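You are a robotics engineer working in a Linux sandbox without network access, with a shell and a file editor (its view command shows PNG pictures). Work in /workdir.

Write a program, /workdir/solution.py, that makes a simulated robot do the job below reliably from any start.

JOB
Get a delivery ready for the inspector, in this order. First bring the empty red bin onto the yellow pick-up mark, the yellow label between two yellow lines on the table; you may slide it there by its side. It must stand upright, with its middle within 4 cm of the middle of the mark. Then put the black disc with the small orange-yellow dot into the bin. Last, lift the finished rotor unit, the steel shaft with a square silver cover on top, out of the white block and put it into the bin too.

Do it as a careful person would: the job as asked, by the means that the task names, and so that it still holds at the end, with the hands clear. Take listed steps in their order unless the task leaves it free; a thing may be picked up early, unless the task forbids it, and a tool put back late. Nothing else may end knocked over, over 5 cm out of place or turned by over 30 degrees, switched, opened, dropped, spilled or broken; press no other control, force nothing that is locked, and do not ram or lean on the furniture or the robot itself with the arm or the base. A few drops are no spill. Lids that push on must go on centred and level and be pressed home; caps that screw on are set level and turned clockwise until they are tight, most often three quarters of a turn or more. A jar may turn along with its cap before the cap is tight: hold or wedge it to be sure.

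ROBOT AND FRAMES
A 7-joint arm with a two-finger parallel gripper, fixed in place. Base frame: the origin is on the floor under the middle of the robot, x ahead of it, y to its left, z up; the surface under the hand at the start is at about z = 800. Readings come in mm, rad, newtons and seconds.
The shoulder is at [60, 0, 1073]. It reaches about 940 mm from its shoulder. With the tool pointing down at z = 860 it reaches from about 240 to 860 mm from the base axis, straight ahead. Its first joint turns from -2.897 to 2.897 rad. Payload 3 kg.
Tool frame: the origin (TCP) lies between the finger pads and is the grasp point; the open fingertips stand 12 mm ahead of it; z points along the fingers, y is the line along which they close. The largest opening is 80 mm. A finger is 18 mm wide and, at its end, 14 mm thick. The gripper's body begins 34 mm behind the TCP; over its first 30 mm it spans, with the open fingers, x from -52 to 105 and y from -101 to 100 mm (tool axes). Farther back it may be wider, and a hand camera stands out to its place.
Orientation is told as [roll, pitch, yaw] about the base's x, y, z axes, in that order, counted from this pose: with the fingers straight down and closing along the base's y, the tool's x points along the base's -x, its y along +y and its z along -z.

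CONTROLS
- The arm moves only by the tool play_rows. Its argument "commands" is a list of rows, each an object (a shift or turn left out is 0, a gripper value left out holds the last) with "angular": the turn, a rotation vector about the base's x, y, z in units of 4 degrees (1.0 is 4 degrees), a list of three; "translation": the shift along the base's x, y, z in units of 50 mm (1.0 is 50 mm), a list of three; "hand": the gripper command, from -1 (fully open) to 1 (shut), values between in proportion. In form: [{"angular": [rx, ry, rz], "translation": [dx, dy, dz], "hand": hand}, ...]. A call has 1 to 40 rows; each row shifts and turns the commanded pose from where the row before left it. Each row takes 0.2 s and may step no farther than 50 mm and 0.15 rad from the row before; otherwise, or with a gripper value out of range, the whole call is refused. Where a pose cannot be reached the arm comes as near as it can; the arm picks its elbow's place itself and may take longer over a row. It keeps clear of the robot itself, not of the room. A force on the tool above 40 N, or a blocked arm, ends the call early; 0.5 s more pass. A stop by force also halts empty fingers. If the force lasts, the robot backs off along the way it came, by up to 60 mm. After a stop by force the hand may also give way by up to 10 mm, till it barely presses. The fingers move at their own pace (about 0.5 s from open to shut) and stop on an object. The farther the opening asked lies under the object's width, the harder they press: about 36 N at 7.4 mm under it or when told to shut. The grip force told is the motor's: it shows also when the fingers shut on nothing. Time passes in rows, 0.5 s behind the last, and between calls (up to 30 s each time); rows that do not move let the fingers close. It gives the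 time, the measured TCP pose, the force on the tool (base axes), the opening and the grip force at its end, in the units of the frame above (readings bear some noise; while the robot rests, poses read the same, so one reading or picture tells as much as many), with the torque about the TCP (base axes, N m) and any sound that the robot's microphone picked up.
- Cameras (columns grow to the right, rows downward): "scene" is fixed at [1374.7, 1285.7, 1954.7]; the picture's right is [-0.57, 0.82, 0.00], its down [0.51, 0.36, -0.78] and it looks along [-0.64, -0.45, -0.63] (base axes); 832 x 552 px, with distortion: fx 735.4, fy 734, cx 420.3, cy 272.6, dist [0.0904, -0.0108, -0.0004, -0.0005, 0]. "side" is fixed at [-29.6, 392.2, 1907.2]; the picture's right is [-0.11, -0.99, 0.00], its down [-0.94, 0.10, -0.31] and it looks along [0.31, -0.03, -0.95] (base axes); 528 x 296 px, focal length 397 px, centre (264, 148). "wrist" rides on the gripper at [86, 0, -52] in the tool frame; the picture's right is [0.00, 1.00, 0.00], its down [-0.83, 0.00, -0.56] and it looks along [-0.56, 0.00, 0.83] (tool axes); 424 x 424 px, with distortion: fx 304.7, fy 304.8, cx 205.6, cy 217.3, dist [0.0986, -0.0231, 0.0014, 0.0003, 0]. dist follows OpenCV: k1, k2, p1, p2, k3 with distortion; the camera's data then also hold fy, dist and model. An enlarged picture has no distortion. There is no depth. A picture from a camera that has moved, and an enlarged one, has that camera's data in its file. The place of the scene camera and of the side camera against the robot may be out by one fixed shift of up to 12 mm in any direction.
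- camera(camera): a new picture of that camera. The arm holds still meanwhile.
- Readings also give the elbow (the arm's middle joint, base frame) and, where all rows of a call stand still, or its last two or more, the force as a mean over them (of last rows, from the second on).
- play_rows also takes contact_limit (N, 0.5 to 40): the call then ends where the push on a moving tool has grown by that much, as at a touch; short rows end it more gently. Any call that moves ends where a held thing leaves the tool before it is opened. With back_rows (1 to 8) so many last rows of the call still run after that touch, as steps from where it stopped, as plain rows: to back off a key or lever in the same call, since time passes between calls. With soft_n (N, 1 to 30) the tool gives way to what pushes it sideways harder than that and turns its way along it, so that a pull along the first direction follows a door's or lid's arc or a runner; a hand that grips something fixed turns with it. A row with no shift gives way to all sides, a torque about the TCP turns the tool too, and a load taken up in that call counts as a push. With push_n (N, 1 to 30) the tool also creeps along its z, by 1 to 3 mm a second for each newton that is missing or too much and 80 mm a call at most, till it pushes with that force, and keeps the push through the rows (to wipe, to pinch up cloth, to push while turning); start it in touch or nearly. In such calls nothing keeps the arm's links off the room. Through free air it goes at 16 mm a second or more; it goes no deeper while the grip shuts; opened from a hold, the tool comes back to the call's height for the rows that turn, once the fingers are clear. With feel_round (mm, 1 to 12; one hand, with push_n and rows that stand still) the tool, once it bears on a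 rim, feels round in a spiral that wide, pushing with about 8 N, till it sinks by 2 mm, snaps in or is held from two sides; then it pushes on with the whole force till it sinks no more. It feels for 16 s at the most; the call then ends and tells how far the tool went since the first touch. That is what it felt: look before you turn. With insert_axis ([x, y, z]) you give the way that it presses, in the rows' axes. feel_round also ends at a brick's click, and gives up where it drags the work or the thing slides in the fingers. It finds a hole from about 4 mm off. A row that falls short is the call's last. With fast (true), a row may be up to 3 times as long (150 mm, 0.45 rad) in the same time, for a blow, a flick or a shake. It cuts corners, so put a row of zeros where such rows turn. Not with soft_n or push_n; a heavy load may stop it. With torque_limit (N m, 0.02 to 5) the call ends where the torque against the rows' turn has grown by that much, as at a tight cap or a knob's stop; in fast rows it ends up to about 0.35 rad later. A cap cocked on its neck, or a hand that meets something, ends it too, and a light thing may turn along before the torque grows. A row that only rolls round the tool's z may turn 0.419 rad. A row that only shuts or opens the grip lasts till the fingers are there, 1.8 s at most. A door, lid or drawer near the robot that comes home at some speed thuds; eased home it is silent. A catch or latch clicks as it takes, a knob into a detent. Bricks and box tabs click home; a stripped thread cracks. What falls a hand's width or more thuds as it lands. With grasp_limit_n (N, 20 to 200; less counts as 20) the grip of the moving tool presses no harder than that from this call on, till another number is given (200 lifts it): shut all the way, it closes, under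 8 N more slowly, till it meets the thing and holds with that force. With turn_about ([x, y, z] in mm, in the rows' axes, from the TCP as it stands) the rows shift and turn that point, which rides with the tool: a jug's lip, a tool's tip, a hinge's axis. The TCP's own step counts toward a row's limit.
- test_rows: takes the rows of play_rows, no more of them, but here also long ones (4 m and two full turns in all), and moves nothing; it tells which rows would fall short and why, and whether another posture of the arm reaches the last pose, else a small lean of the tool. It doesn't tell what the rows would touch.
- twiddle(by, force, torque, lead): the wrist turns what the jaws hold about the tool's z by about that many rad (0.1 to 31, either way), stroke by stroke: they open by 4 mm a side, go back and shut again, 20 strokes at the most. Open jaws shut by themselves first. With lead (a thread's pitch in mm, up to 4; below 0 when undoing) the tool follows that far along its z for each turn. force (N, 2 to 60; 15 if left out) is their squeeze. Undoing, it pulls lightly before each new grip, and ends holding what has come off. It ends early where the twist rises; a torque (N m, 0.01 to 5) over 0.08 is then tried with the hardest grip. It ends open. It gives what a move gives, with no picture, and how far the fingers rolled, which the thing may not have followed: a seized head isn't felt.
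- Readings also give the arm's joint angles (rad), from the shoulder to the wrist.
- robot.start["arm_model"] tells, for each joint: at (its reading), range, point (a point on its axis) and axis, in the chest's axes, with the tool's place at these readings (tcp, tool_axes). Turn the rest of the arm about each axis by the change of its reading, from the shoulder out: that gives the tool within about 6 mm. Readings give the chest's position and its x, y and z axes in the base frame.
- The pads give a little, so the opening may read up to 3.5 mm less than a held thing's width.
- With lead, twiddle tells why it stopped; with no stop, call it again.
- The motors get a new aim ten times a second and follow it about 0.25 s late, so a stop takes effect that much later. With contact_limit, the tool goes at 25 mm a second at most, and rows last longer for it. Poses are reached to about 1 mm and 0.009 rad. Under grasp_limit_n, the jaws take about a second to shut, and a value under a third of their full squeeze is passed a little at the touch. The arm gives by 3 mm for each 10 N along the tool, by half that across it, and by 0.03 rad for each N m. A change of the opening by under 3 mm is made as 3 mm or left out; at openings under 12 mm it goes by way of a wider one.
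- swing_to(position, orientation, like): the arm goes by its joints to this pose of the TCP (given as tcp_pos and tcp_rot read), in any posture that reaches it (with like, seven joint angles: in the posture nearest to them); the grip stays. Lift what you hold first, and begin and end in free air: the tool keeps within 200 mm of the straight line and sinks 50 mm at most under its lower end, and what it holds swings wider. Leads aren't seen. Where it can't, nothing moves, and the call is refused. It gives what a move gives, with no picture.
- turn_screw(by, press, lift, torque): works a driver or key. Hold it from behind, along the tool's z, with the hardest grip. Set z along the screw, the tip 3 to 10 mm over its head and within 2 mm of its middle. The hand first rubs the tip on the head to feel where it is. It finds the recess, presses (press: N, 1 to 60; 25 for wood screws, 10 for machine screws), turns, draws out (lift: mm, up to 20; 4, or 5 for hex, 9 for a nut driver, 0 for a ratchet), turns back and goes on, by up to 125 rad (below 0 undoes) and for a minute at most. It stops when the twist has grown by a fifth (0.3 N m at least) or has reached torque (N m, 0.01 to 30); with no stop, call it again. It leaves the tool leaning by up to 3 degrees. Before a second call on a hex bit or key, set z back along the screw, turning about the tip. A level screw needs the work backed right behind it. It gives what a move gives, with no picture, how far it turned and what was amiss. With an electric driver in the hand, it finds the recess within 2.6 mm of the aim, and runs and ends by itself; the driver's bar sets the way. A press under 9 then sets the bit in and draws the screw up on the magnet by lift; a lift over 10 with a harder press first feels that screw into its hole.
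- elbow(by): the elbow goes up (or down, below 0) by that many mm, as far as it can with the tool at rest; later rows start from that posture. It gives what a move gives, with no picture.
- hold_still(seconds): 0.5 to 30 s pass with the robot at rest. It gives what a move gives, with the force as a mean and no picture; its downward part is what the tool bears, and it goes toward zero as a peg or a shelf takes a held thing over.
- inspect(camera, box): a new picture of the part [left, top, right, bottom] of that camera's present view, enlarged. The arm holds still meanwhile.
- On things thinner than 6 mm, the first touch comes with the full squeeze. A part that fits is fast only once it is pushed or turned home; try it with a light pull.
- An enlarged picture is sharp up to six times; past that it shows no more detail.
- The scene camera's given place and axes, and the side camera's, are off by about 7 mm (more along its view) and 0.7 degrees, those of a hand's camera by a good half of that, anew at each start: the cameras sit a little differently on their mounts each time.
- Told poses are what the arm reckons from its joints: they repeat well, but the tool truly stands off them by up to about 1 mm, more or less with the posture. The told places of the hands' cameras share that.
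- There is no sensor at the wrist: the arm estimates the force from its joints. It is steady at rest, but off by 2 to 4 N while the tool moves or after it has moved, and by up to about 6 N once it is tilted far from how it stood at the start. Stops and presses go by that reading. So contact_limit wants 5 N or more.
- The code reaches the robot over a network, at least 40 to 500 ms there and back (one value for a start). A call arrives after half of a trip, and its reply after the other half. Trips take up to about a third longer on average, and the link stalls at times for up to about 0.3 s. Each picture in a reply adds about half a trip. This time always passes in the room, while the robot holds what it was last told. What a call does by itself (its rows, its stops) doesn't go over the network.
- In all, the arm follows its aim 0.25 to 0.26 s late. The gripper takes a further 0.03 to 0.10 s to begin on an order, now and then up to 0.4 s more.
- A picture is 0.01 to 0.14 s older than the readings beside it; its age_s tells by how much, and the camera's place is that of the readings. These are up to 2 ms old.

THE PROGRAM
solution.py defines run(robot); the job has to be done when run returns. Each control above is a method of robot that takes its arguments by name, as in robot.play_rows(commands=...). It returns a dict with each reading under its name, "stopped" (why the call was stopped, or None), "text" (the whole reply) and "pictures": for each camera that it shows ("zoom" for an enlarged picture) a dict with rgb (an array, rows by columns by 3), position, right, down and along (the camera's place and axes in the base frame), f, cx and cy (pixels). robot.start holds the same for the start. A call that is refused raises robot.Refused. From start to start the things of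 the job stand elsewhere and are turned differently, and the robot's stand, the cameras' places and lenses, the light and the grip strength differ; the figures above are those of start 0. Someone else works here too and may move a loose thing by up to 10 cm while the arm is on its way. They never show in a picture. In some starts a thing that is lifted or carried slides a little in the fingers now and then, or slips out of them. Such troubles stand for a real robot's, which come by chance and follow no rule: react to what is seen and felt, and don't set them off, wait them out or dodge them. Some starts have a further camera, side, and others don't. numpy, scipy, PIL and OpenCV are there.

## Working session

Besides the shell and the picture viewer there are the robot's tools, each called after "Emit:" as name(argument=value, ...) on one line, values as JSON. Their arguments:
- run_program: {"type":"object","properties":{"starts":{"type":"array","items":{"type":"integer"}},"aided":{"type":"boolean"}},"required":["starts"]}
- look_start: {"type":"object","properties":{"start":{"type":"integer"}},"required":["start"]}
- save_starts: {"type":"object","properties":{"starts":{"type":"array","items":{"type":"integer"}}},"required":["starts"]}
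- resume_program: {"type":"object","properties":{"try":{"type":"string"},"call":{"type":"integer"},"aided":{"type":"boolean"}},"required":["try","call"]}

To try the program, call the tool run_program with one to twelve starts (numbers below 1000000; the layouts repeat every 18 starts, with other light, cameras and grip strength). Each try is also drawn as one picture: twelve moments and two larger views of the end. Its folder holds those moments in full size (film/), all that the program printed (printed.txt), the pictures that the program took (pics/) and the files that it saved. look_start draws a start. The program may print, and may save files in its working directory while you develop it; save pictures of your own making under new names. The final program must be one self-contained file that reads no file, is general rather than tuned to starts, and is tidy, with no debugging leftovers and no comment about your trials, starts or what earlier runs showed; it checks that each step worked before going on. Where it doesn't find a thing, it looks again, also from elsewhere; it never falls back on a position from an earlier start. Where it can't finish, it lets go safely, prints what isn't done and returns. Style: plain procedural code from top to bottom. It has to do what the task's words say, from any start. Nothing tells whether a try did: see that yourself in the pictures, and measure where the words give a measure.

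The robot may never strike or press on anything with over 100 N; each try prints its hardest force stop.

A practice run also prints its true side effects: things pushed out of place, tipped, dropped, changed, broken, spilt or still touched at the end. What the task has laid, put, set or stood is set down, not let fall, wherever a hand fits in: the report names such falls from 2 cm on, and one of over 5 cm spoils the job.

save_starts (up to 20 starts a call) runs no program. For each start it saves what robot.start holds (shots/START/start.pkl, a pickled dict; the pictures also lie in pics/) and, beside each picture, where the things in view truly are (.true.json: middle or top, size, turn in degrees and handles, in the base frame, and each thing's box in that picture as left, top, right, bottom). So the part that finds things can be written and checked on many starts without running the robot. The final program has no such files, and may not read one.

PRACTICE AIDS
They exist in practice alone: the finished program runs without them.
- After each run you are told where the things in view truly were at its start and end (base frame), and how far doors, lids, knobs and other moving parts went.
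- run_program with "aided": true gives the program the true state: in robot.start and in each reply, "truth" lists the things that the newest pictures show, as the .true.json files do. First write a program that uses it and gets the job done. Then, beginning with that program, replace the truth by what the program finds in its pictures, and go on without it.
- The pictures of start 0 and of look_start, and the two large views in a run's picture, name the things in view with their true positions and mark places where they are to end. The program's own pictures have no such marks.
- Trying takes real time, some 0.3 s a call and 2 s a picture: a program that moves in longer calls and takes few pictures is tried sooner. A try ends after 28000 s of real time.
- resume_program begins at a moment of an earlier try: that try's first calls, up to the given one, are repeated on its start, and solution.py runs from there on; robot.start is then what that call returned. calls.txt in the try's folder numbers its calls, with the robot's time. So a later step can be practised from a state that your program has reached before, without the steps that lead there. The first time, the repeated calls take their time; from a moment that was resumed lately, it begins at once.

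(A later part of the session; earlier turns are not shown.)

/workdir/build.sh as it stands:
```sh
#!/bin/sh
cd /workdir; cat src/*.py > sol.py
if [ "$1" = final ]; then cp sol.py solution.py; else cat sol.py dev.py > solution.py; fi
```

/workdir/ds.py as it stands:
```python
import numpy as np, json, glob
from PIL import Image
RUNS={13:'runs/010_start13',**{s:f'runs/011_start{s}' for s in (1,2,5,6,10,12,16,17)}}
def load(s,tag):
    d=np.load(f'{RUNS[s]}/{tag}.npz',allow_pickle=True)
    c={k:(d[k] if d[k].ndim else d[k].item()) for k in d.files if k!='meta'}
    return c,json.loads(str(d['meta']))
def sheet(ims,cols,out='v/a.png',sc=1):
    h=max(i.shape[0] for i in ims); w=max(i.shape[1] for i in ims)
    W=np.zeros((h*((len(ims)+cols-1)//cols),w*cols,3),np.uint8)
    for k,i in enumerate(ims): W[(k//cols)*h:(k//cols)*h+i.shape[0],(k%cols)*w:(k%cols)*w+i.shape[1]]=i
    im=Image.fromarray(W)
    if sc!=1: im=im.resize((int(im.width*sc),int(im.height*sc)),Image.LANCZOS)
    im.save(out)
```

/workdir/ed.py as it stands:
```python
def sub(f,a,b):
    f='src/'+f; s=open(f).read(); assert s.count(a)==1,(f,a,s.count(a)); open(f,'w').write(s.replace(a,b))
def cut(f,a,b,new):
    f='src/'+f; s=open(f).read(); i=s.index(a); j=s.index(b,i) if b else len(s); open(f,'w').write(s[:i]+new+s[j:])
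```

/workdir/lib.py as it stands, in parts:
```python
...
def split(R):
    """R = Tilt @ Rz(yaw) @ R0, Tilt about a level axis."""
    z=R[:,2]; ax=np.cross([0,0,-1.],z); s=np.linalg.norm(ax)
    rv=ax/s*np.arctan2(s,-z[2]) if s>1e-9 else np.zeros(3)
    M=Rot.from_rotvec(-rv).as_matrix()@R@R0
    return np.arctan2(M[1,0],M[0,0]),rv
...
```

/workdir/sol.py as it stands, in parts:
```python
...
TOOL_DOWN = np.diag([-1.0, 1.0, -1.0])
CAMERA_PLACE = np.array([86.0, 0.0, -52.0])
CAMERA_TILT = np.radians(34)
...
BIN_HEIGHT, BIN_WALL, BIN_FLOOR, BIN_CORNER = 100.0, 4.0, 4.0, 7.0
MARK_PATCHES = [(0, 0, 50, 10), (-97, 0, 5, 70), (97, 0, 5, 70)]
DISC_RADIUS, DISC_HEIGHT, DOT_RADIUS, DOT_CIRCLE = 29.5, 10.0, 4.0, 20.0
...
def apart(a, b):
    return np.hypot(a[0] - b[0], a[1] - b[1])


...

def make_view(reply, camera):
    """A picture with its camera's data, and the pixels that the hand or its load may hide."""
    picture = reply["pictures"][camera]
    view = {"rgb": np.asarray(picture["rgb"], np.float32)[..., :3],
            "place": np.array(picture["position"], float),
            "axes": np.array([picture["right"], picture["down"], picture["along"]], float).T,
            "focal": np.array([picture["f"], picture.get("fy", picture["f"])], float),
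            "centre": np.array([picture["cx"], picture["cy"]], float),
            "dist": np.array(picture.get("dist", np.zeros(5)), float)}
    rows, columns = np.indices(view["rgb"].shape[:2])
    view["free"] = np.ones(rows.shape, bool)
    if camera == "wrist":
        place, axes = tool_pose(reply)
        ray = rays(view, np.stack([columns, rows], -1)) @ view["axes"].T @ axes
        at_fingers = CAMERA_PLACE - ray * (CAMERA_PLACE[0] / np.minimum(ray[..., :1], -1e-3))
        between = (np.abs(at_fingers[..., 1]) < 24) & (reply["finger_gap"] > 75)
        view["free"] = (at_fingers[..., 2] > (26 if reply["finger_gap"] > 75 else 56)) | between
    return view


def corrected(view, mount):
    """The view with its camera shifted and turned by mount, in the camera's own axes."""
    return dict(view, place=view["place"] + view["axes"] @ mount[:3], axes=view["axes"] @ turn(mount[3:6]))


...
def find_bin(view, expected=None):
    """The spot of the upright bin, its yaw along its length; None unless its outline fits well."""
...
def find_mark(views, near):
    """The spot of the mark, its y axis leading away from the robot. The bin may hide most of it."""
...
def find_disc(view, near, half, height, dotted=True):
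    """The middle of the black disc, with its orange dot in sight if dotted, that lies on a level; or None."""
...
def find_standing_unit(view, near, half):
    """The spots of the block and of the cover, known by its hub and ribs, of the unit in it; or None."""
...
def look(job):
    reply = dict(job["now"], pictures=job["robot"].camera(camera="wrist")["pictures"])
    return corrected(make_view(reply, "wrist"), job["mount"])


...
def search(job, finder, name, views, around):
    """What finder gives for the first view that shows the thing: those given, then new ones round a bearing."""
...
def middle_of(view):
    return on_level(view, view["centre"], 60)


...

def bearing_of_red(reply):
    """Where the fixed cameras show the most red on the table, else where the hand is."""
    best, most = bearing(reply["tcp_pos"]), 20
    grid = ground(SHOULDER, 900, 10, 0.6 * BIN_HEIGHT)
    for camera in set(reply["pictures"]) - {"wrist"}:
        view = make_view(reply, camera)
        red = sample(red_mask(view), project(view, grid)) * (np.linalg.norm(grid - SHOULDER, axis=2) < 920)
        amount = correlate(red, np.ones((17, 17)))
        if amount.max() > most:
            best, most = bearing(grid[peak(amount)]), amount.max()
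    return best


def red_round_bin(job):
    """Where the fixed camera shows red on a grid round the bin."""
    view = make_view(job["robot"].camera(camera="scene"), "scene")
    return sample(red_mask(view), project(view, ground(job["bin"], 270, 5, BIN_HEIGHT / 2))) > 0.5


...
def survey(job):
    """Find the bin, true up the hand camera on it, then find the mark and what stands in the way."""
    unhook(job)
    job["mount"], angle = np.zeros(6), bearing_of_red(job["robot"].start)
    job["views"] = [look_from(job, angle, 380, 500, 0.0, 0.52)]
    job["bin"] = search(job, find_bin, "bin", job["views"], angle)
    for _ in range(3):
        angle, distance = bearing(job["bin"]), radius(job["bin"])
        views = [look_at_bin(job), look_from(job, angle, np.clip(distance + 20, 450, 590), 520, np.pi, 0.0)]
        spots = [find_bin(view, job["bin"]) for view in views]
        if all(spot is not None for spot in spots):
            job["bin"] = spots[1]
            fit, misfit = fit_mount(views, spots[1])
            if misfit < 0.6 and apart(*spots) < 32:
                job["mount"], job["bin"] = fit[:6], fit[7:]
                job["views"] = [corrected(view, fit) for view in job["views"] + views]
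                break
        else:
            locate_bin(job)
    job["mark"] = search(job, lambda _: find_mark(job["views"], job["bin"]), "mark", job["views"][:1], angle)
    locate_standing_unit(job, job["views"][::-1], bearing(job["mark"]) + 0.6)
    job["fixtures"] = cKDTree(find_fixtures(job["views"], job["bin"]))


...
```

View /workdir/v/m.png

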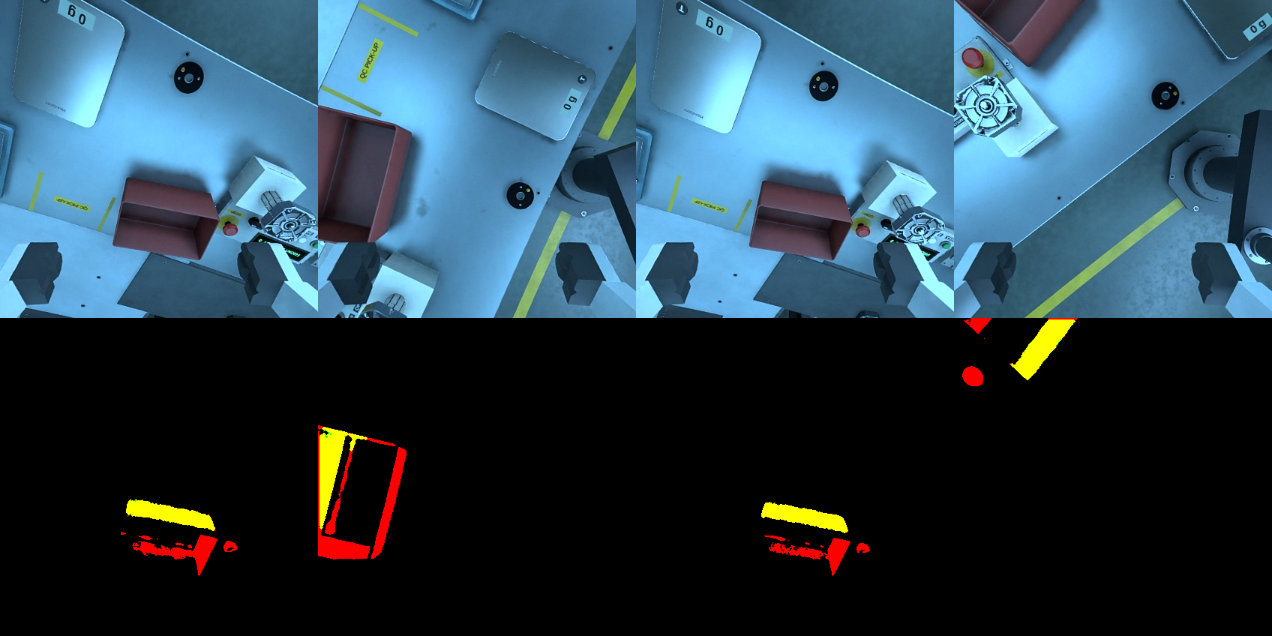

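```bash
cd /workdir
cat > t26.py <<'E'
import glob,cv2,numpy as np,re,collections
S=collections.defaultdict(list)
for d in glob.glob('runs/0[1-9]*_start*')+glob.glob('shots/*'):
    n=int(re.search(r'(\d+)$',d).group(1))
    for cam in ('wrist','scene'):
        for f in sorted(glob.glob(d+f'/pics/*_{cam}.png'))[(1 if 'runs' in d else 0):][:12]:
            im=cv2.imread(f)[::3,::3,::-1].reshape(-1,3).astype(float)
            ok=(im.max(1)<245)&(im[:,1]>50)
            S[cam,n].append([np.median(im[ok,0]/im[ok,1]),np.median(im[ok,2]/im[ok,1]),np.median(im[:,1]),(im.max(1)>=250).mean()])
for cam in ('wrist','scene'):
    R=[(n,*np.median(v,0),*np.std(v,0)[:2],len(v)) for (c,n),v in S.items() if c==cam]; R=np.array(R)
    print(cam,len(R)); np.set_printoptions(precision=2,suppress=True,linewidth=150)
    print(np.percentile(R[:,1:7],[0,2,10,50,90,98,100],axis=0))
    o=np.argsort(R[:,1]/R[:,2]); print(R[o[:6]]); print(R[o[-6:]])
E
python t26.py; cat src/d_things.py
```

```text
wrist 187
[[  0.57   0.92  65.     0.     0.     0.  ]
 [  0.84   0.94  81.     0.     0.     0.  ]
 [  0.88   0.97  96.2    0.     0.     0.  ]
 [  0.93   1.01 119.     0.     0.     0.  ]
 [  0.97   1.07 141.     0.02   0.01   0.01]
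 [  0.99   1.1  150.28   0.07   0.02   0.02]
 [  1.01   1.28 184.     0.32   0.02   0.02]]
[[ 137.      0.57    1.28  119.75    0.11    0.      0.02   12.  ]
 [  60.      0.84    1.13  109.      0.      0.      0.     12.  ]
 [  24.      0.84    1.12  125.5     0.01    0.01    0.     12.  ]
 [1124.      0.83    1.1   120.      0.      0.      0.     13.  ]
 [  83.      0.85    1.08  129.5     0.01    0.01    0.01   12.  ]
 [  85.      0.87    1.11  121.5     0.01    0.01    0.01   12.  ]]
[[2072.      0.99    0.95   94.      0.      0.      0.      1.  ]
 [2023.      0.99    0.95  102.      0.01    0.      0.      1.  ]
 [2026.      0.99    0.95   98.      0.01    0.      0.      1.  ]
 [2029.      0.99    0.95  143.      0.01    0.      0.      1.  ]
 [  59.      0.97    0.92   99.5     0.      0.01    0.01   12.  ]
 [ 112.      1.      0.93  107.5     0.      0.01    0.01   12.  ]]
scene 139
[[  0.85   0.87  70.     0.     0.     0.  ]
 [  0.88   0.92  77.64   0.     0.     0.  ]
 [  0.9    0.94  85.8    0.     0.     0.  ]
 [  0.95   1.   103.     0.02   0.     0.  ]
 [  1.     1.05 120.     0.06   0.     0.  ]
 [  1.02   1.08 134.16   0.09   0.01   0.  ]
 [  1.11   1.1  146.     0.13   0.01   0.01]]
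[[  84.      0.85    1.1    93.      0.06    0.      0.      3.  ]
 [  85.      0.89    1.08   90.      0.01    0.      0.      4.  ]
 [   2.      0.89    1.09   98.      0.      0.      0.      1.  ]
 [1106.      0.87    1.05   86.      0.05    0.      0.      8.  ]
 [2015.      0.89    1.07  116.      0.06    0.      0.      1.  ]
 [1037.      0.88    1.05  124.      0.05    0.      0.      7.  ]]
[[2012.      0.99    0.92   90.      0.      0.      0.      1.  ]
 [  77.      1.01    0.94  102.5     0.06    0.      0.      2.  ]
 [ 112.      1.01    0.92  108.      0.09    0.      0.      6.  ]
 [ 127.      1.01    0.92   95.5     0.07    0.      0.      6.  ]
 [ 122.      1.04    0.87  127.      0.05    0.      0.     10.  ]
 [2019.      1.11    0.89   87.      0.01    0.      0.      1.  ]]
# ---------------------------------------------------------------- finding the other things

def correlate(image, kernel):
    return cv2.filter2D(image.astype(np.float32), -1, kernel.astype(np.float32), borderType=cv2.BORDER_CONSTANT)


def kernel_axes(half, step, yaw=0.0):
    """The two coordinates, in axes turned by yaw, of the cells of a square kernel."""
    ticks = np.arange(-(half // step), half // step + 1) * step
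    x, y = np.meshgrid(ticks, ticks)
    return x * np.cos(yaw) + y * np.sin(yaw), y * np.cos(yaw) - x * np.sin(yaw)


def peak(score):
    return np.unravel_index(np.argmax(score), score.shape)


def edges_of(rgb, free, step):
    """The edges of an image with step mm a cell: their strength up to 1, with twice their normal's angle as the phase."""
    image = cv2.GaussianBlur(np.log(rgb + 25), (0, 0), 0.8)
    image = np.dstack([image.mean(2), 3 * (image[..., 0] - image[..., 2])])
    slope = (np.gradient(image, axis=1) + 1j * np.gradient(image, axis=0)) / step
    edges = (slope ** 2).sum(2) / ((np.abs(slope) ** 2).sum(2) + 0.012 ** 2)
    return edges * ndimage.binary_erosion(free, iterations=3)


def edge_field(view, grid, step):
    pixels = project(view, grid)
    return edges_of(sample(view["rgb"], pixels), sample(view["free"], pixels) > 0.99, step)


def edge_match(edges, kernel):
    return (correlate(edges.real, kernel.real) + correlate(edges.imag, kernel.imag)) / np.abs(kernel).sum()


def find_mark(views, near):
    """The spot of the mark, its y axis leading away from the robot. The bin may hide most of it."""
    spot = None
    for half, step, yaws in ((520, 4, np.arange(60) * np.pi / 60), (150, 1.5, np.arange(-8, 9) * 0.006)):
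        grid = ground(near if spot is None else spot, half, step)
        seen, yellow, covered = np.zeros((3,) + grid.shape[:2])
        for view in views:
            pixels, red = project(view, grid), ndimage.binary_dilation(red_patch(view)[0], iterations=2)
            seen += sample(view["free"] & ~red, pixels)
            yellow += sample(yellow_mask(view) & view["free"] & ~red, pixels)
            covered = np.maximum(covered, sample(red, pixels))
        yellow = yellow / np.maximum(seen, 1)
        plain = np.where(seen > 0.5, 1 - yellow, 0.3 * (1 - covered))
        best = -np.inf
        for yaw in yaws + (0 if spot is None else spot[2]):
            u, v = kernel_axes(135, step, yaw)
            outside = np.min([np.maximum(np.abs(u - x) - a, np.abs(v - y) - b) for x, y, a, b in MARK_PATCHES], 0)
            paint = np.clip(0.5 - outside / step, 0, 1)
            margin = (outside > 4) & (outside < 22)
            score = (correlate(yellow, paint - margin) - correlate(plain, 0.5 * paint)) * step ** 2
            if score.max() > best:
                best, found = score.max(), np.array([*grid[peak(score)][:2], yaw])
        spot = found
    spot[2] = wrap(spot[2], bearing(spot) - np.pi, np.pi)
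    return spot if best > 600 else None


def find_disc(view, near, half, height, dotted=True):
    """The middle of the black disc, with its orange dot in sight if dotted, that lies on a level; or None."""
    step = 1.5
    grid = ground(near, half + 45, step, height + 0.65 * DISC_HEIGHT)
    pixels = project(view, grid)
    r, g, b = (sample(channel, pixels) for channel in view["rgb"].transpose(2, 0, 1))
    seen = sample(view["free"], pixels)
    light = np.log(np.maximum(r, np.maximum(g, b)) + 12) * seen
    u, v = kernel_axes(45, step)
    distance = np.hypot(u, v)
    face = (distance > 11) & (distance < DISC_RADIUS)
    around = (distance > DISC_RADIUS) & (distance < DISC_RADIUS + 7)
    contrast = (correlate(light, around) / np.maximum(correlate(seen, around), 1)
                - correlate(light, face) / np.maximum(correlate(seen, face), 1))
    contrast[correlate(seen, face) < 0.97 * face.sum()] = 0
    orange = cv2.GaussianBlur(np.minimum(r - b, 2.5 * (g - b)), (0, 0), 1.0)
    tint = correlate(np.abs(r - b), face) / face.sum()
    dot = cv2.dilate(orange, (np.abs(distance - DOT_CIRCLE) < DOT_RADIUS).astype(np.uint8))
    dark = correlate(light, face) / face.sum() < np.log(0.75 * np.median(view["rgb"].max(2)) + 12)
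    rim = edge_match(edge_field(view, grid, step), np.exp(2j * np.arctan2(v, u)) * (np.abs(distance - DISC_RADIUS) < 2.3))
    score = (rim + contrast) * dark * (rim > 0.7) * (contrast > 0.1)
    score *= dot > np.maximum(25, 4.5 * tint) if dotted else 1
    return grid[peak(score)] if score.any() else None


def fit_outline(view, near, play, height, corners, period):
    """The best score and spot, within play of near, of a level polygon that repeats each period of yaw."""
    corners = np.array([complex(*corner) for corner in corners])
    size = np.abs(corners).max() + 6
    grid = ground(near, size + play, 1.0, height)
    edges, allowed = edge_field(view, grid, 1.0), np.linalg.norm(grid[..., :2] - near[:2], axis=2) <= play
    best = -np.inf, None
    for yaw in np.arange(0, period, 0.06):
        u, v = kernel_axes(size, 1.0, yaw)
        kernel = np.zeros(u.shape, complex)
        for start, side in zip(corners, np.roll(corners, -1) - corners):
            local = (u + 1j * v - start) * abs(side) / side
            weight = np.exp(-(local.imag / 1.5) ** 2) * (local.real > 0) * (local.real < abs(side))
            kernel -= weight * (side / abs(side) * np.exp(1j * yaw)) ** 2
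        score = edge_match(edges, kernel) * allowed
        if score.max() > best[0]:
            best = score.max(), np.array([*grid[peak(score)][:2], yaw])
    return best


def find_standing_unit(view, near, half):
    """The spots of the block and of the cover, known by its hub and ribs, of the unit in it; or None."""
    step = 1.5
    grid = ground(near, half + 35, step, COVER_TOP - 2)
    edges = edge_field(view, grid, step)
    u, v = kernel_axes(42, step)
    distance, rings = np.hypot(u, v), np.exp(2j * np.arctan2(v, u))
    wheel = np.minimum(edge_match(edges, rings * (np.abs(distance - 13) < 6)),
                       2 * edge_match(edges, rings * (np.abs(distance - 35) < 6)))
    ribs = correlate(np.abs(edges), (distance < 36) / (distance < 36).sum())
    square = [(x * BLOCK_HALF, y * BLOCK_HALF) for x, y in ((1, 1), (-1, 1), (-1, -1), (1, -1))]
    octagon = [turn(UP * k * QUARTER)[:2, :2] @ [COVER_HALF, y] for k in range(4) for y in (-COVER_FLAT, COVER_FLAT)]
    for _ in range(4):
        if wheel.max() < 0.25:
            break
        hub = grid[peak(wheel)]
        cover_score, cover = fit_outline(view, hub, 7, COVER_TOP, octagon, QUARTER)
        block_score, block = fit_outline(view, hub, 16, BLOCK_HEIGHT, square, QUARTER)
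        if block_score > 0.33 and cover_score + ribs[peak(wheel)] > 1.22:
            return block, cover
        wheel[np.linalg.norm(grid - hub, axis=2) < 40] = 0
    return None


def unit_axis(toward, tilt):
    return np.stack([np.cos(toward) * np.sin(tilt), np.sin(toward) * np.sin(tilt), np.cos(tilt)], -1)


@cache
def unit_contour():
    """Rows of: height over the tip, radius, angle from the side facing the camera, 1 if it runs round, weight."""
    rows = []
    for side in (-QUARTER, QUARTER):
        rows += [(s, 7, side, 0, 1) for s in (5, 20, 35, 50)] + [(s, 18.5, side, 0, 1) for s in (67, 84, 102, 119)]
        rows += [(s, 17, side, 0, -0.6) for s in (20, 50)] + [(s, 29, side, 0, -0.6) for s in (75, 105)]
        rows += [(s, 41, side * share, 1, 0.8) for s in (135, 152) for share in (0.15, 0.45)]
        rows += [(62, 18.5, side * 0.55, 1, 1.2), (93, 18.5, side * 0.3, 1, 0.5), (-12, 7, side, 0, -0.8)]
    return np.array(rows + [(0, 4, 0, 1, 1.5), (124, 18.5, 0, 1, 0.5)]).T


def unit_match(view, edges, states):
    """How well each state, (x, y, z of the core, heading, tilt), agrees with the edges of a view."""
    height, reach, angle, circles, weight = unit_contour()[..., None]
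    core, axis = states[:, None, :3], unit_axis(states[:, None, 3], states[:, None, 4])
    side = np.cross(axis, view["place"] - core)
    side /= np.linalg.norm(side, axis=-1, keepdims=True)
    front = np.cross(side, axis)
    points = core + (height - UNIT_CORE) * axis + reach * (np.cos(angle) * front + np.sin(angle) * side)
    tangents = (1 - circles) * axis + circles * (np.cos(angle) * side - np.sin(angle) * front)
    run = (flatten(view, points + tangents) - flatten(view, points)) @ [1, 1j]
    found = sample(edges, project(view, points)) @ [1, 1j]
    return -(found * np.conj(run) / (run + 1e-12)).real @ weight[:, 0] / weight[weight > 0].sum()


def find_fallen_unit(views, near, half):
    """The tip, heading and tilt of the unit where it lies or leans, from views that overlap; or None."""
    fields = [edges_of(view["rgb"], view["free"], 1.3) for view in views]
    fields = [np.dstack([field.real, field.imag]) for field in fields]
    cores = np.concatenate([ground(near, half, 7, height) for height in (30, 58, 86)])
    busy = sum(sample(cv2.GaussianBlur(np.hypot(*field.transpose(2, 0, 1)), (0, 0), 12), project(view, cores))
               for view, field in zip(views, fields))
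    cores = cores.reshape(-1, 3)[np.argsort(-busy.ravel())[:1500]]
    states = np.array([[*core, toward, tilt] for core in cores for toward in np.arange(30) * np.pi / 15
                       for tilt in ((LYING_TILT,) if core[2] < TABLE + 40 else (1.15, 1.75))])
    random = np.random.default_rng(0)
    for spread in (1.0, 0.8, 0.6, 0.45, 0.3, 0.2, 0.12, 0.0):
        soft = [cv2.GaussianBlur(field, (0, 0), 0.5 + 1.5 * spread) for field in fields]
        score = np.concatenate([sum(unit_match(view, field, part) for view, field in zip(views, soft))
                                for part in np.array_split(states, 1 + len(states) // 5000)]) / len(views)
        tip_height = states[:, 2] - UNIT_CORE * np.cos(states[:, 4]) - TABLE
        score += 0.06 * np.exp(-((tip_height - 10) / 6) ** 2 - ((states[:, 4] - LYING_TILT) / 0.06) ** 2)
        best = states[np.argsort(-score)[:40 + int(250 * spread)]]
        states = np.repeat(best, 25, 0)
        states = np.concatenate([best, states + random.normal(size=states.shape) * [5, 5, 10, 0.1, 0.18] * spread])
    core, (toward, tilt) = best[0, :3], best[0, 3:]
    return (core - UNIT_CORE * unit_axis(toward, tilt), toward, tilt) if score.max() > 0.48 else None


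def find_fixtures(views, bin_spot):
    """Points of the table on which every view shows coloured equipment, with room round a red stop button."""
    grid = ground(SHOULDER, 1100, 10, 35)
    seen, cool, red = np.zeros((3,) + grid.shape[:2])
    for view in views:
        r, g, b = colours(view)
        tint = (g + b - 2 * r) / (g + b + 2 * r + 30)
        pixels = project(view, grid)
        visible = (sample(view["free"], pixels) > 0.5) & (beyond_outline(view, bin_spot, flatten(view, grid)) > 8)
        seen += visible
        for votes, mask in ((cool, tint > np.median(tint) + 0.065), (red, red_mask(view))):
            mask = ndimage.binary_dilation(ndimage.binary_opening(mask, iterations=2), iterations=3)
            votes += visible * (sample(mask, pixels) > 0.5)
    button = ndimage.binary_dilation((seen > 1) & (red == seen), np.ones((7, 7)))
    return grid[button | (seen > 0) & (cool == seen)][:, :2]
```

```bash
cd /workdir && nproc && cat ds2.py | head -30 && cat > t27.py <<'E'
import glob,cv2,numpy as np,re,collections
F={}
for d in glob.glob('runs/0*_start*')+glob.glob('shots/*'):
    n=int(re.search(r'(\d+)$',d).group(1))
    for cam in ('wrist','scene','side'):
        for f in glob.glob(d+f'/pics/000_{cam}.png'):
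            if glob.glob(d+'/calls.txt') or 'shots' in d: F[cam,n]=f
np.set_printoptions(precision=2,suppress=True,linewidth=150)
for cam in ('wrist','scene','side'):
    R=[]
    for (c,n),f in F.items():
        if c!=cam: continue
        im=cv2.imread(f)[...,::-1].astype(np.float32); p=im.reshape(-1,3); p=p[p.max(1)<250]; p=p[p[:,1]>np.percentile(p[:,1],60)]
        g=im[...,1]; noise=np.median(np.abs(g-cv2.blur(g,(3,3))))*1.5
        a=cv2.GaussianBlur(g,(0,0),.6); b=cv2.GaussianBlur(g,(0,0),2); gr=lambda x:np.percentile(np.hypot(*np.gradient(x)),99.5)
        R.append([n,np.median(p[:,0]/p[:,1]),np.median(p[:,2]/p[:,1]),np.median(g),(im.max(2)>=250).mean(),noise,gr(a)/gr(b)])
    R=np.array(R); print(cam,len(R)); print(np.percentile(R[:,1:],[0,2,50,98,100],axis=0))
    for k,name in enumerate('rg bg lum sat noise sharp'.split(),1):
        o=np.argsort(R[:,k]); print(name,[(int(R[i,0]),round(float(R[i,k]),2)) for i in list(o[:3])+list(o[-3:])])
E
python t27.py
```

```text
2
from ds import *
import sol, time, cv2
from sol import *
def V(s,t):
    c,m=load(s,t)
    return make_view({'pictures':{'wrist':c},'tcp_pos':m['tcp'],'tcp_rot':m['rot'],'finger_gap':80},'wrist'),m['truth']
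def tbin(T): b=T['red bin']; return np.array([*b['centre'][:2],np.radians(b['yaw']+90)])
def err(a,b,per=np.pi): return None if a is None else np.round([a[0]-b[0],a[1]-b[1],np.degrees(wrap(a[2]-b[2],-per/2,per))],1).tolist()
wrist 187
[[  0.56   0.93  65.     0.     0.67   1.6 ]
 [  0.84   0.95  74.72   0.     0.67   1.65]
 [  0.93   1.02 105.     0.     1.17   2.08]
 [  0.98   1.1  144.56   0.1    2.17   2.56]
 [  1.01   1.3  184.     0.32   2.5    2.72]]
rg [(137, 0.56), (1124, 0.83), (135, 0.83), (112, 1.0), (39, 1.01), (88, 1.01)]
bg [(59, 0.93), (112, 0.94), (2000, 0.94), (24, 1.12), (60, 1.13), (137, 1.3)]
lum [(1016, 65.0), (110, 69.0), (96, 72.0), (45, 148.0), (2084, 151.0), (2054, 184.0)]
sat [(23, 0.0), (126, 0.0), (48, 0.0), (137, 0.15), (20, 0.16), (2054, 0.32)]
noise [(129, 0.67), (37, 0.67), (20, 0.67), (2022, 2.17), (6, 2.33), (1124, 2.5)]
sharp [(11, 1.6), (50, 1.62), (17, 1.63), (62, 2.65), (27, 2.71), (6, 2.72)]
scene 187
[[  0.71   0.9   70.     0.     0.67   1.87]
 [  0.87   0.93  76.16   0.     0.67   1.92]
 [  0.95   1.01 102.     0.01   1.33   2.17]
 [  1.02   1.1  134.96   0.09   2.33   2.5 ]
 [  1.09   1.21 246.     0.51   2.5    2.57]]
rg [(42, 0.71), (60, 0.82), (84, 0.85), (88, 1.03), (122, 1.04), (2019, 1.09)]
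bg [(59, 0.9), (2019, 0.91), (122, 0.92), (84, 1.1), (10, 1.12), (42, 1.21)]
lum [(2083, 70.0), (51, 71.0), (37, 74.0), (1114, 141.0), (133, 144.0), (30, 246.0)]
sat [(16, 0.0), (128, 0.0), (6, 0.0), (111, 0.11), (2016, 0.13), (30, 0.51)]
noise [(128, 0.67), (115, 0.67), (86, 0.67), (32, 2.33), (14, 2.33), (1060, 2.5)]
sharp [(47, 1.87), (37, 1.91), (21, 1.91), (108, 2.53), (96, 2.54), (99, 2.57)]
side 187
[[  0.83   0.94  69.     0.     0.83   2.13]
 [  0.86   0.94  82.44   0.     0.83   2.18]
 [  0.93   1.02 115.     0.01   1.5    2.56]
 [  1.01   1.1  149.84   0.15   2.67   2.98]
 [  1.03   1.13 184.     0.35   2.83   3.07]]
rg [(87, 0.83), (22, 0.83), (2021, 0.84), (32, 1.02), (0, 1.02), (55, 1.03)]
bg [(2066, 0.94), (17, 0.94), (59, 0.94), (2033, 1.1), (86, 1.11), (87, 1.13)]
lum [(39, 69.0), (58, 73.0), (139, 81.0), (2054, 153.0), (62, 162.0), (2005, 184.0)]
sat [(11, 0.0), (34, 0.0), (65, 0.0), (132, 0.16), (87, 0.17), (2005, 0.35)]
noise [(103, 0.83), (88, 0.83), (98, 0.83), (1055, 2.67), (128, 2.67), (133, 2.83)]
sharp [(11, 2.13), (116, 2.15), (2030, 2.16), (77, 3.03), (130, 3.07), (2023, 3.07)]
```

```bash
cd /workdir && python mont.py v/m.png 3 0.6 shots/2054/pics/000_wrist.png $(ls runs/*_start30/pics/000_scene.png | head -1) shots/2005/pics/000_side.png $(ls runs/*_start42/pics/000_scene.png | head -1) runs/058_start137/pics/000_wrist.png shots/1016/pics/000_wrist.png; cat mont.py
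```

```text
import sys
from PIL import Image
out=sys.argv[1]; cols=int(sys.argv[2]); sc=float(sys.argv[3]); ims=[Image.open(f).convert('RGB') for f in sys.argv[4:]]
ims=[i.resize((int(i.width*sc),int(i.height*sc)),Image.LANCZOS) for i in ims]
w=max(i.width for i in ims); h=max(i.height for i in ims)
W=Image.new('RGB',(w*cols,h*((len(ims)+cols-1)//cols)))
for k,i in enumerate(ims): W.paste(i,((k%cols)*w,(k//cols)*h))
W.save(out)
```

Emit:
save_starts(starts=[3000,3001,3002,3003,3004,3005,3006,3007,3008,3009,3010,3011,3012,3013,3014,3015,3016,3017,3018,3019])

```text
shots/3000: start.pkl, pics/000_scene.true.json, pics/000_wrist.true.json, pics/000_side.true.json
shots/3001: start.pkl, pics/000_scene.true.json, pics/000_wrist.true.json, pics/000_side.true.json
shots/3002: start.pkl, pics/000_scene.true.json, pics/000_wrist.true.json, pics/000_side.true.json
shots/3003: start.pkl, pics/000_scene.true.json, pics/000_wrist.true.json, pics/000_side.true.json
shots/3004: start.pkl, pics/000_scene.true.json, pics/000_wrist.true.json, pics/000_side.true.json
shots/3005: start.pkl, pics/000_scene.true.json, pics/000_wrist.true.json, pics/000_side.true.json
shots/3006: start.pkl, pics/000_scene.true.json, pics/000_wrist.true.json, pics/000_side.true.json
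shots/3007: start.pkl, pics/000_scene.true.json, pics/000_wrist.true.json, pics/000_side.true.json
shots/3008: start.pkl, pics/000_scene.true.json, pics/000_wrist.true.json, pics/000_side.true.json
shots/3009: start.pkl, pics/000_scene.true.json, pics/000_wrist.true.json, pics/000_side.true.json
shots/3010: start.pkl, pics/000_scene.true.json, pics/000_wrist.true.json, pics/000_side.true.json
shots/3011: start.pkl, pics/000_scene.true.json, pics/000_wrist.true.json, pics/000_side.true.json
shots/3012: start.pkl, pics/000_scene.true.json, pics/000_wrist.true.json, pics/000_side.true.json
shots/3013: start.pkl, pics/000_scene.true.json, pics/000_wrist.true.json, pics/000_side.true.json
shots/3014: start.pkl, pics/000_scene.true.json, pics/000_wrist.true.json, pics/000_side.true.json
shots/3015: start.pkl, pics/000_scene.true.json, pics/000_wrist.true.json, pics/000_side.true.json
shots/3016: start.pkl, pics/000_scene.true.json, pics/000_wrist.true.json, pics/000_side.true.json
shots/3017: start.pkl, pics/000_scene.true.json, pics/000_wrist.true.json, pics/000_side.true.json
shots/3018: start.pkl, pics/000_scene.true.json, pics/000_wrist.true.json, pics/000_side.true.json
shots/3019: start.pkl, pics/000_scene.true.json, pics/000_wrist.true.json, pics/000_side.true.json
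```

Emit:
save_starts(starts=[3020,3021,3022,3023,3024,3025,3026,3027,3028,3029,3030,3031,3032,3033,3034,3035,3036,3037,3038,3039])

```text
shots/3020: start.pkl, pics/000_scene.true.json, pics/000_wrist.true.json, pics/000_side.true.json
shots/3021: start.pkl, pics/000_scene.true.json, pics/000_wrist.true.json, pics/000_side.true.json
shots/3022: start.pkl, pics/000_scene.true.json, pics/000_wrist.true.json, pics/000_side.true.json
shots/3023: start.pkl, pics/000_scene.true.json, pics/000_wrist.true.json, pics/000_side.true.json
shots/3024: start.pkl, pics/000_scene.true.json, pics/000_wrist.true.json, pics/000_side.true.json
shots/3025: start.pkl, pics/000_scene.true.json, pics/000_wrist.true.json, pics/000_side.true.json
shots/3026: start.pkl, pics/000_scene.true.json, pics/000_wrist.true.json, pics/000_side.true.json
shots/3027: start.pkl, pics/000_scene.true.json, pics/000_wrist.true.json, pics/000_side.true.json
shots/3028: start.pkl, pics/000_scene.true.json, pics/000_wrist.true.json, pics/000_side.true.json
shots/3029: start.pkl, pics/000_scene.true.json, pics/000_wrist.true.json, pics/000_side.true.json
shots/3030: start.pkl, pics/000_scene.true.json, pics/000_wrist.true.json, pics/000_side.true.json
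shots/3031: start.pkl, pics/000_scene.true.json, pics/000_wrist.true.json, pics/000_side.true.json
shots/3032: start.pkl, pics/000_scene.true.json, pics/000_wrist.true.json, pics/000_side.true.json
shots/3033: start.pkl, pics/000_scene.true.json, pics/000_wrist.true.json, pics/000_side.true.json
shots/3034: start.pkl, pics/000_scene.true.json, pics/000_wrist.true.json, pics/000_side.true.json
shots/3035: start.pkl, pics/000_scene.true.json, pics/000_wrist.true.json, pics/000_side.true.json
shots/3036: start.pkl, pics/000_scene.true.json, pics/000_wrist.true.json, pics/000_side.true.json
shots/3037: start.pkl, pics/000_scene.true.json, pics/000_wrist.true.json, pics/000_side.true.json
shots/3038: start.pkl, pics/000_scene.true.json, pics/000_wrist.true.json, pics/000_side.true.json
shots/3039: start.pkl, pics/000_scene.true.json, pics/000_wrist.true.json, pics/000_side.true.json
```

Emit:
save_starts(starts=[3040,3041,3042,3043,3044,3045,3046,3047,3048,3049,3050,3051,3052,3053,3054,3055,3056,3057,3058,3059])

```text
shots/3040: start.pkl, pics/000_scene.true.json, pics/000_wrist.true.json, pics/000_side.true.json
shots/3041: start.pkl, pics/000_scene.true.json, pics/000_wrist.true.json, pics/000_side.true.json
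shots/3042: start.pkl, pics/000_scene.true.json, pics/000_wrist.true.json, pics/000_side.true.json
shots/3043: start.pkl, pics/000_scene.true.json, pics/000_wrist.true.json, pics/000_side.true.json
shots/3044: start.pkl, pics/000_scene.true.json, pics/000_wrist.true.json, pics/000_side.true.json
shots/3045: start.pkl, pics/000_scene.true.json, pics/000_wrist.true.json, pics/000_side.true.json
shots/3046: start.pkl, pics/000_scene.true.json, pics/000_wrist.true.json, pics/000_side.true.json
shots/3047: start.pkl, pics/000_scene.true.json, pics/000_wrist.true.json, pics/000_side.true.json
shots/3048: start.pkl, pics/000_scene.true.json, pics/000_wrist.true.json, pics/000_side.true.json
shots/3049: start.pkl, pics/000_scene.true.json, pics/000_wrist.true.json, pics/000_side.true.json
shots/3050: start.pkl, pics/000_scene.true.json, pics/000_wrist.true.json, pics/000_side.true.json
shots/3051: start.pkl, pics/000_scene.true.json, pics/000_wrist.true.json, pics/000_side.true.json
shots/3052: start.pkl, pics/000_scene.true.json, pics/000_wrist.true.json, pics/000_side.true.json
shots/3053: start.pkl, pics/000_scene.true.json, pics/000_wrist.true.json, pics/000_side.true.json
shots/3054: start.pkl, pics/000_scene.true.json, pics/000_wrist.true.json, pics/000_side.true.json
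shots/3055: start.pkl, pics/000_scene.true.json, pics/000_wrist.true.json, pics/000_side.true.json
shots/3056: start.pkl, pics/000_scene.true.json, pics/000_wrist.true.json, pics/000_side.true.json
shots/3057: start.pkl, pics/000_scene.true.json, pics/000_wrist.true.json, pics/000_side.true.json
shots/3058: start.pkl, pics/000_scene.true.json, pics/000_wrist.true.json, pics/000_side.true.json
shots/3059: start.pkl, pics/000_scene.true.json, pics/000_wrist.true.json, pics/000_side.true.json
```

Emit:
save_starts(starts=[3060,3061,3062,3063,3064,3065,3066,3067,3068,3069,3070,3071,3072,3073,3074,3075,3076,3077,3078,3079])

```text
shots/3060: start.pkl, pics/000_scene.true.json, pics/000_wrist.true.json, pics/000_side.true.json
shots/3061: start.pkl, pics/000_scene.true.json, pics/000_wrist.true.json, pics/000_side.true.json
shots/3062: start.pkl, pics/000_scene.true.json, pics/000_wrist.true.json, pics/000_side.true.json
shots/3063: start.pkl, pics/000_scene.true.json, pics/000_wrist.true.json, pics/000_side.true.json
shots/3064: start.pkl, pics/000_scene.true.json, pics/000_wrist.true.json, pics/000_side.true.json
shots/3065: start.pkl, pics/000_scene.true.json, pics/000_wrist.true.json, pics/000_side.true.json
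shots/3066: start.pkl, pics/000_scene.true.json, pics/000_wrist.true.json, pics/000_side.true.json
shots/3067: start.pkl, pics/000_scene.true.json, pics/000_wrist.true.json, pics/000_side.true.json
shots/3068: start.pkl, pics/000_scene.true.json, pics/000_wrist.true.json, pics/000_side.true.json
shots/3069: start.pkl, pics/000_scene.true.json, pics/000_wrist.true.json, pics/000_side.true.json
shots/3070: start.pkl, pics/000_scene.true.json, pics/000_wrist.true.json, pics/000_side.true.json
shots/3071: start.pkl, pics/000_scene.true.json, pics/000_wrist.true.json, pics/000_side.true.json
shots/3072: start.pkl, pics/000_scene.true.json, pics/000_wrist.true.json, pics/000_side.true.json
shots/3073: start.pkl, pics/000_scene.true.json, pics/000_wrist.true.json, pics/000_side.true.json
shots/3074: start.pkl, pics/000_scene.true.json, pics/000_wrist.true.json, pics/000_side.true.json
shots/3075: start.pkl, pics/000_scene.true.json, pics/000_wrist.true.json, pics/000_side.true.json
shots/3076: start.pkl, pics/000_scene.true.json, pics/000_wrist.true.json, pics/000_side.true.json
shots/3077: start.pkl, pics/000_scene.true.json, pics/000_wrist.true.json, pics/000_side.true.json
shots/3078: start.pkl, pics/000_scene.true.json, pics/000_wrist.true.json, pics/000_side.true.json
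shots/3079: start.pkl, pics/000_scene.true.json, pics/000_wrist.true.json, pics/000_side.true.json
```

Emit:
save_starts(starts=[3080,3081,3082,3083,3084,3085,3086,3087,3088,3089,3090,3091,3092,3093,3094,3095,3096,3097,3098,3099])

```text
shots/3080: start.pkl, pics/000_scene.true.json, pics/000_wrist.true.json, pics/000_side.true.json
shots/3081: start.pkl, pics/000_scene.true.json, pics/000_wrist.true.json, pics/000_side.true.json
shots/3082: start.pkl, pics/000_scene.true.json, pics/000_wrist.true.json, pics/000_side.true.json
shots/3083: start.pkl, pics/000_scene.true.json, pics/000_wrist.true.json, pics/000_side.true.json
shots/3084: start.pkl, pics/000_scene.true.json, pics/000_wrist.true.json, pics/000_side.true.json
shots/3085: start.pkl, pics/000_scene.true.json, pics/000_wrist.true.json, pics/000_side.true.json
shots/3086: start.pkl, pics/000_scene.true.json, pics/000_wrist.true.json, pics/000_side.true.json
shots/3087: start.pkl, pics/000_scene.true.json, pics/000_wrist.true.json, pics/000_side.true.json
shots/3088: start.pkl, pics/000_scene.true.json, pics/000_wrist.true.json, pics/000_side.true.json
shots/3089: start.pkl, pics/000_scene.true.json, pics/000_wrist.true.json, pics/000_side.true.json
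shots/3090: start.pkl, pics/000_scene.true.json, pics/000_wrist.true.json, pics/000_side.true.json
shots/3091: start.pkl, pics/000_scene.true.json, pics/000_wrist.true.json, pics/000_side.true.json
shots/3092: start.pkl, pics/000_scene.true.json, pics/000_wrist.true.json, pics/000_side.true.json
shots/3093: start.pkl, pics/000_scene.true.json, pics/000_wrist.true.json, pics/000_side.true.json
shots/3094: start.pkl, pics/000_scene.true.json, pics/000_wrist.true.json, pics/000_side.true.json
shots/3095: start.pkl, pics/000_scene.true.json, pics/000_wrist.true.json, pics/000_side.true.json
shots/3096: start.pkl, pics/000_scene.true.json, pics/000_wrist.true.json, pics/000_side.true.json
shots/3097: start.pkl, pics/000_scene.true.json, pics/000_wrist.true.json, pics/000_side.true.json
shots/3098: start.pkl, pics/000_scene.true.json, pics/000_wrist.true.json, pics/000_side.true.json
shots/3099: start.pkl, pics/000_scene.true.json, pics/000_wrist.true.json, pics/000_side.true.json
```

```bash
cd /workdir; python t27.py | grep -v '^ *\['
```

```text
wrist 287
rg [(137, 0.56), (3067, 0.74), (1124, 0.83), (39, 1.01), (88, 1.01), (3031, 1.02)]
bg [(3031, 0.92), (3070, 0.93), (59, 0.93), (60, 1.13), (3067, 1.14), (137, 1.3)]
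lum [(1016, 65.0), (110, 69.0), (96, 72.0), (3037, 159.0), (3010, 163.0), (2054, 184.0)]
sat [(23, 0.0), (3016, 0.0), (126, 0.0), (137, 0.15), (20, 0.16), (2054, 0.32)]
noise [(2047, 0.67), (3035, 0.67), (3013, 0.67), (3055, 2.33), (6, 2.33), (1124, 2.5)]
sharp [(11, 1.6), (50, 1.62), (17, 1.63), (62, 2.65), (27, 2.71), (6, 2.72)]
scene 287
rg [(42, 0.71), (60, 0.82), (84, 0.85), (122, 1.04), (3077, 1.04), (2019, 1.09)]
bg [(59, 0.9), (2019, 0.91), (3014, 0.92), (84, 1.1), (10, 1.12), (42, 1.21)]
lum [(2083, 70.0), (51, 71.0), (37, 74.0), (1114, 141.0), (133, 144.0), (30, 246.0)]
sat [(3042, 0.0), (2021, 0.0), (6, 0.0), (111, 0.11), (2016, 0.13), (30, 0.51)]
noise [(115, 0.67), (3063, 0.67), (3030, 0.67), (3090, 2.33), (110, 2.33), (1060, 2.5)]
sharp [(47, 1.87), (3035, 1.89), (37, 1.91), (96, 2.54), (99, 2.57), (3047, 2.73)]
side 287
rg [(87, 0.83), (22, 0.83), (2021, 0.84), (0, 1.02), (55, 1.03), (3071, 1.03)]
bg [(3081, 0.92), (3011, 0.92), (3035, 0.92), (2033, 1.1), (86, 1.11), (87, 1.13)]
lum [(39, 69.0), (58, 73.0), (139, 81.0), (3057, 158.0), (62, 162.0), (2005, 184.0)]
sat [(3016, 0.0), (3059, 0.0), (11, 0.0), (3078, 0.2), (3019, 0.21), (2005, 0.35)]
noise [(103, 0.83), (98, 0.83), (35, 0.83), (128, 2.67), (1055, 2.67), (133, 2.83)]
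sharp [(3084, 2.04), (11, 2.13), (116, 2.15), (77, 3.03), (130, 3.07), (2023, 3.07)]
```

View /workdir/v/m.png

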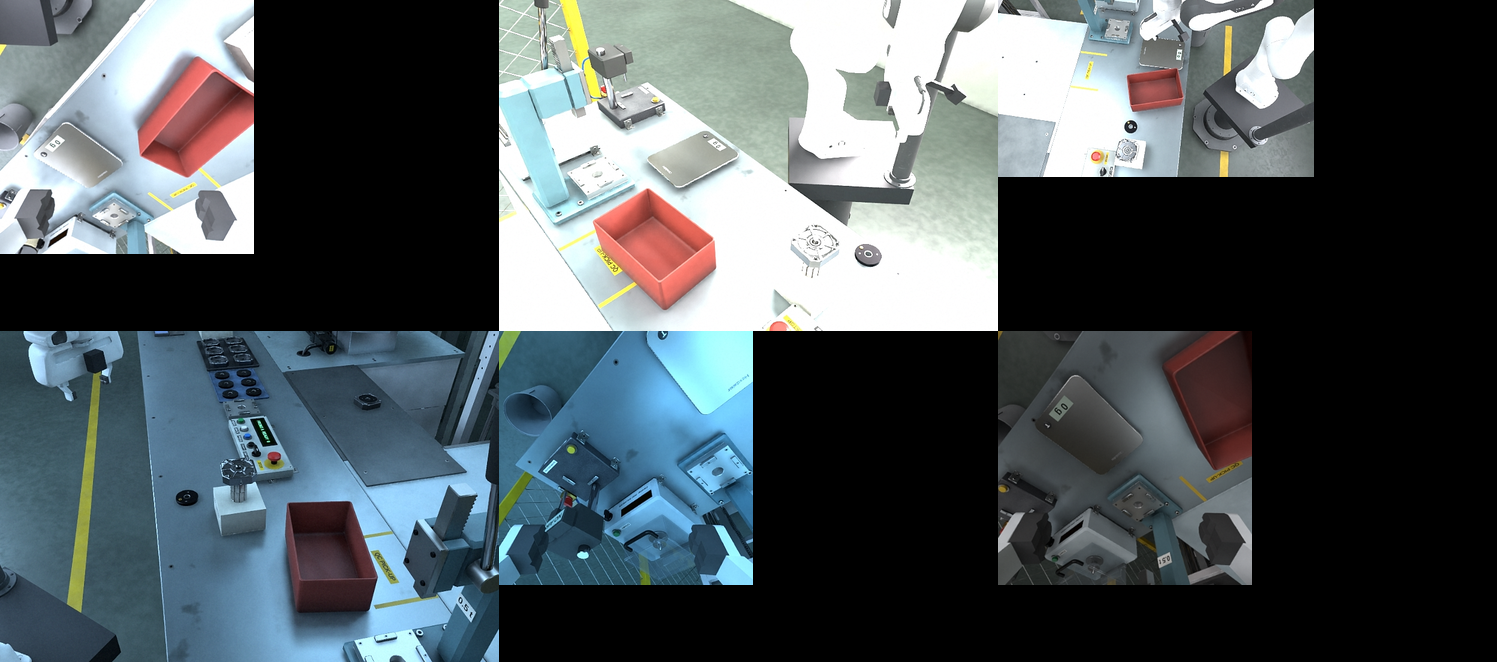

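```bash
cd /workdir && cp sol.py sol_old.py && cat > /tmp/e.py <<'E'
from ed import *
sub('a_base.py','''MARK_PATCHES =''','''TABLE_TINT = np.array([0.93, 1.0, 1.02], np.float32)
MARK_PATCHES =''')
sub('b_pictures.py','''def make_view(reply, camera):
    """A picture with its camera's data, and the pixels that the hand or its load may hide."""
    picture = reply["pictures"][camera]
    view = {"rgb": np.asarray(picture["rgb"], np.float32)[..., :3],
''','''def balanced(picture, first):
    """The picture without the camera's colour cast, which shows in the brighter parts of its first one: the grey table."""
    rgb, pixels = (np.asarray(each["rgb"], np.float32)[..., :3] for each in (picture, first))
    pixels = pixels[pixels.max(2) < 250] + 1
    pixels = pixels[pixels[:, 1] >= np.percentile(pixels[:, 1], 60)]
    gains = TABLE_TINT / np.median(pixels / pixels[:, 1:2], axis=0)
    return np.minimum(rgb * gains, 255 * gains.min())


def make_view(job, reply, camera):
    """A picture with its camera's data, and the pixels that the hand or its load may hide."""
    picture = reply["pictures"][camera]
    view = {"rgb": balanced(picture, job["robot"].start["pictures"][camera]),
''')
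sub('f_look.py','corrected(make_view(reply, "wrist")','corrected(make_view(job, reply, "wrist")')
sub('f_look.py','''def bearing_of_red(reply):
    """Where the fixed cameras show the most red on the table, else where the hand is."""
''','''def bearing_of_red(job):
    """Where the fixed cameras show the most red on the table at the start, else where the hand is."""
    reply = job["robot"].start
''')
sub('f_look.py','view = make_view(reply, camera)','view = make_view(job, reply, camera)')
sub('f_look.py','make_view(job["robot"].camera(camera="scene"), "scene")','make_view(job, job["robot"].camera(camera="scene"), "scene")')
sub('f_look.py','bearing_of_red(job["robot"].start)','bearing_of_red(job)')
E
PYTHONPATH=. python /tmp/e.py && ./build.sh final && cat > hv.py <<'E'
# harness: views of a run, optionally degraded
import glob,json,types,cv2,numpy as np,os,sys
import sol,sol_old
from sol import *
CAM=np.array([[0,1,0],[-np.cos(CAMERA_TILT),0,-np.sin(CAMERA_TILT)],[-np.sin(CAMERA_TILT),0,np.cos(CAMERA_TILT)]]).T
rng=np.random.default_rng(0)
DEG={'none':lambda x:x,'blue':lambda x:x*[.6,1,1.27],'warm':lambda x:x*[1.3,1,.62],'over':lambda x:x*1.7,'over2':lambda x:x*2.3,
     'dark':lambda x:x*.42+rng.normal(size=x.shape)*2.5}
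def pic(run,n,deg,cam='wrist'):
    f=f'runs/{run}/pics/{n:03d}_{cam}'; j=json.load(open(f+'.json'))
    j['rgb']=np.clip(DEG[deg](cv2.imread(f+'.png')[...,::-1].astype(float)),0,255).astype(np.uint8); return j
def hv(run,n,deg='none',old=False,gap=80):
    j=pic(run,n,deg); A=Rotation.from_matrix(np.array([j['right'],j['down'],j['along']]).T@CAM.T).as_matrix()
    r=dict(pictures={'wrist':j},tcp_pos=np.array(j['position'])-A@CAMERA_PLACE,tcp_rot=Rotation.from_matrix(A@TOOL_DOWN).as_euler('xyz'),finger_gap=gap)
    if old: return sol_old.make_view(r,'wrist')
    return make_view({'robot':types.SimpleNamespace(start={'pictures':{'wrist':pic(run,0,deg)}})},r,'wrist')
def nums(run): return [int(f.split('/')[-1][:3]) for f in sorted(glob.glob(f'runs/{run}/pics/*wrist.png'))][1:]
E
cat > t28.py <<'E'
from hv import *
import pickle,collections
# finders on degraded pictures against the old code on clean ones
runs=sorted(os.path.basename(d) for p in sys.argv[2].split(',') for d in glob.glob(f'runs/{p}'))
def results(m,run,deg,old):
    N=nums(run); V={n:hv(run,n,deg,old) for n in N}; out={}
    for n,v in V.items():
        c=m.middle_of(v)
        out['bin',n]=m.find_bin(v); out['disc',n]=m.find_disc(v,c,400,0)
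        u=m.find_standing_unit(v,c,380); out['unit',n]=None if u is None else np.r_[u[1][:2],u[0][2]]
    b=next((out['bin',n] for n in N if out['bin',n] is not None),None)
    out['mark',0]=None if b is None else m.find_mark([V[n] for n in N[:3]],b)
    return out
for deg in sys.argv[1].split(','):
    C=collections.defaultdict(collections.Counter); bad=[]
    for run in runs:
        f=f'v/ref_{run}.pkl'
        if not os.path.exists(f): pickle.dump(results(sol_old,run,'none',True),open(f,'wb'))
        ref=pickle.load(open(f,'rb')); new=results(sol,run,deg,False)
        for k in ref:
            a,b=ref[k],new[k]
            t='-' if a is None and b is None else 'lost' if b is None else 'extra' if a is None else 'same' if apart(a,b)<5 else 'moved'
            C[k[0]][t]+=1
            if t in('moved','extra','lost'): bad.append((run[-3:],*k,t))
    print(deg,{k:{t:n for t,n in v.items() if t!='-'} for k,v in C.items()},flush=True); pickle.dump(bad,open(f'v/bad_{deg}.pkl','wb'))
E
export OMP_NUM_THREADS=1 OPENBLAS_NUM_THREADS=1; time python t28.py none "058_start12[89],058_start13[013456],058_start138,058_start139"
```

```text
none {'bin': {'same': 150, 'lost': 1, 'moved': 1, 'extra': 1}, 'disc': {'same': 112, 'extra': 2}, 'unit': {'same': 21}, 'mark': {'same': 10}}
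real	7m13.795s
user	7m12.345s
sys	0m3.910s
```

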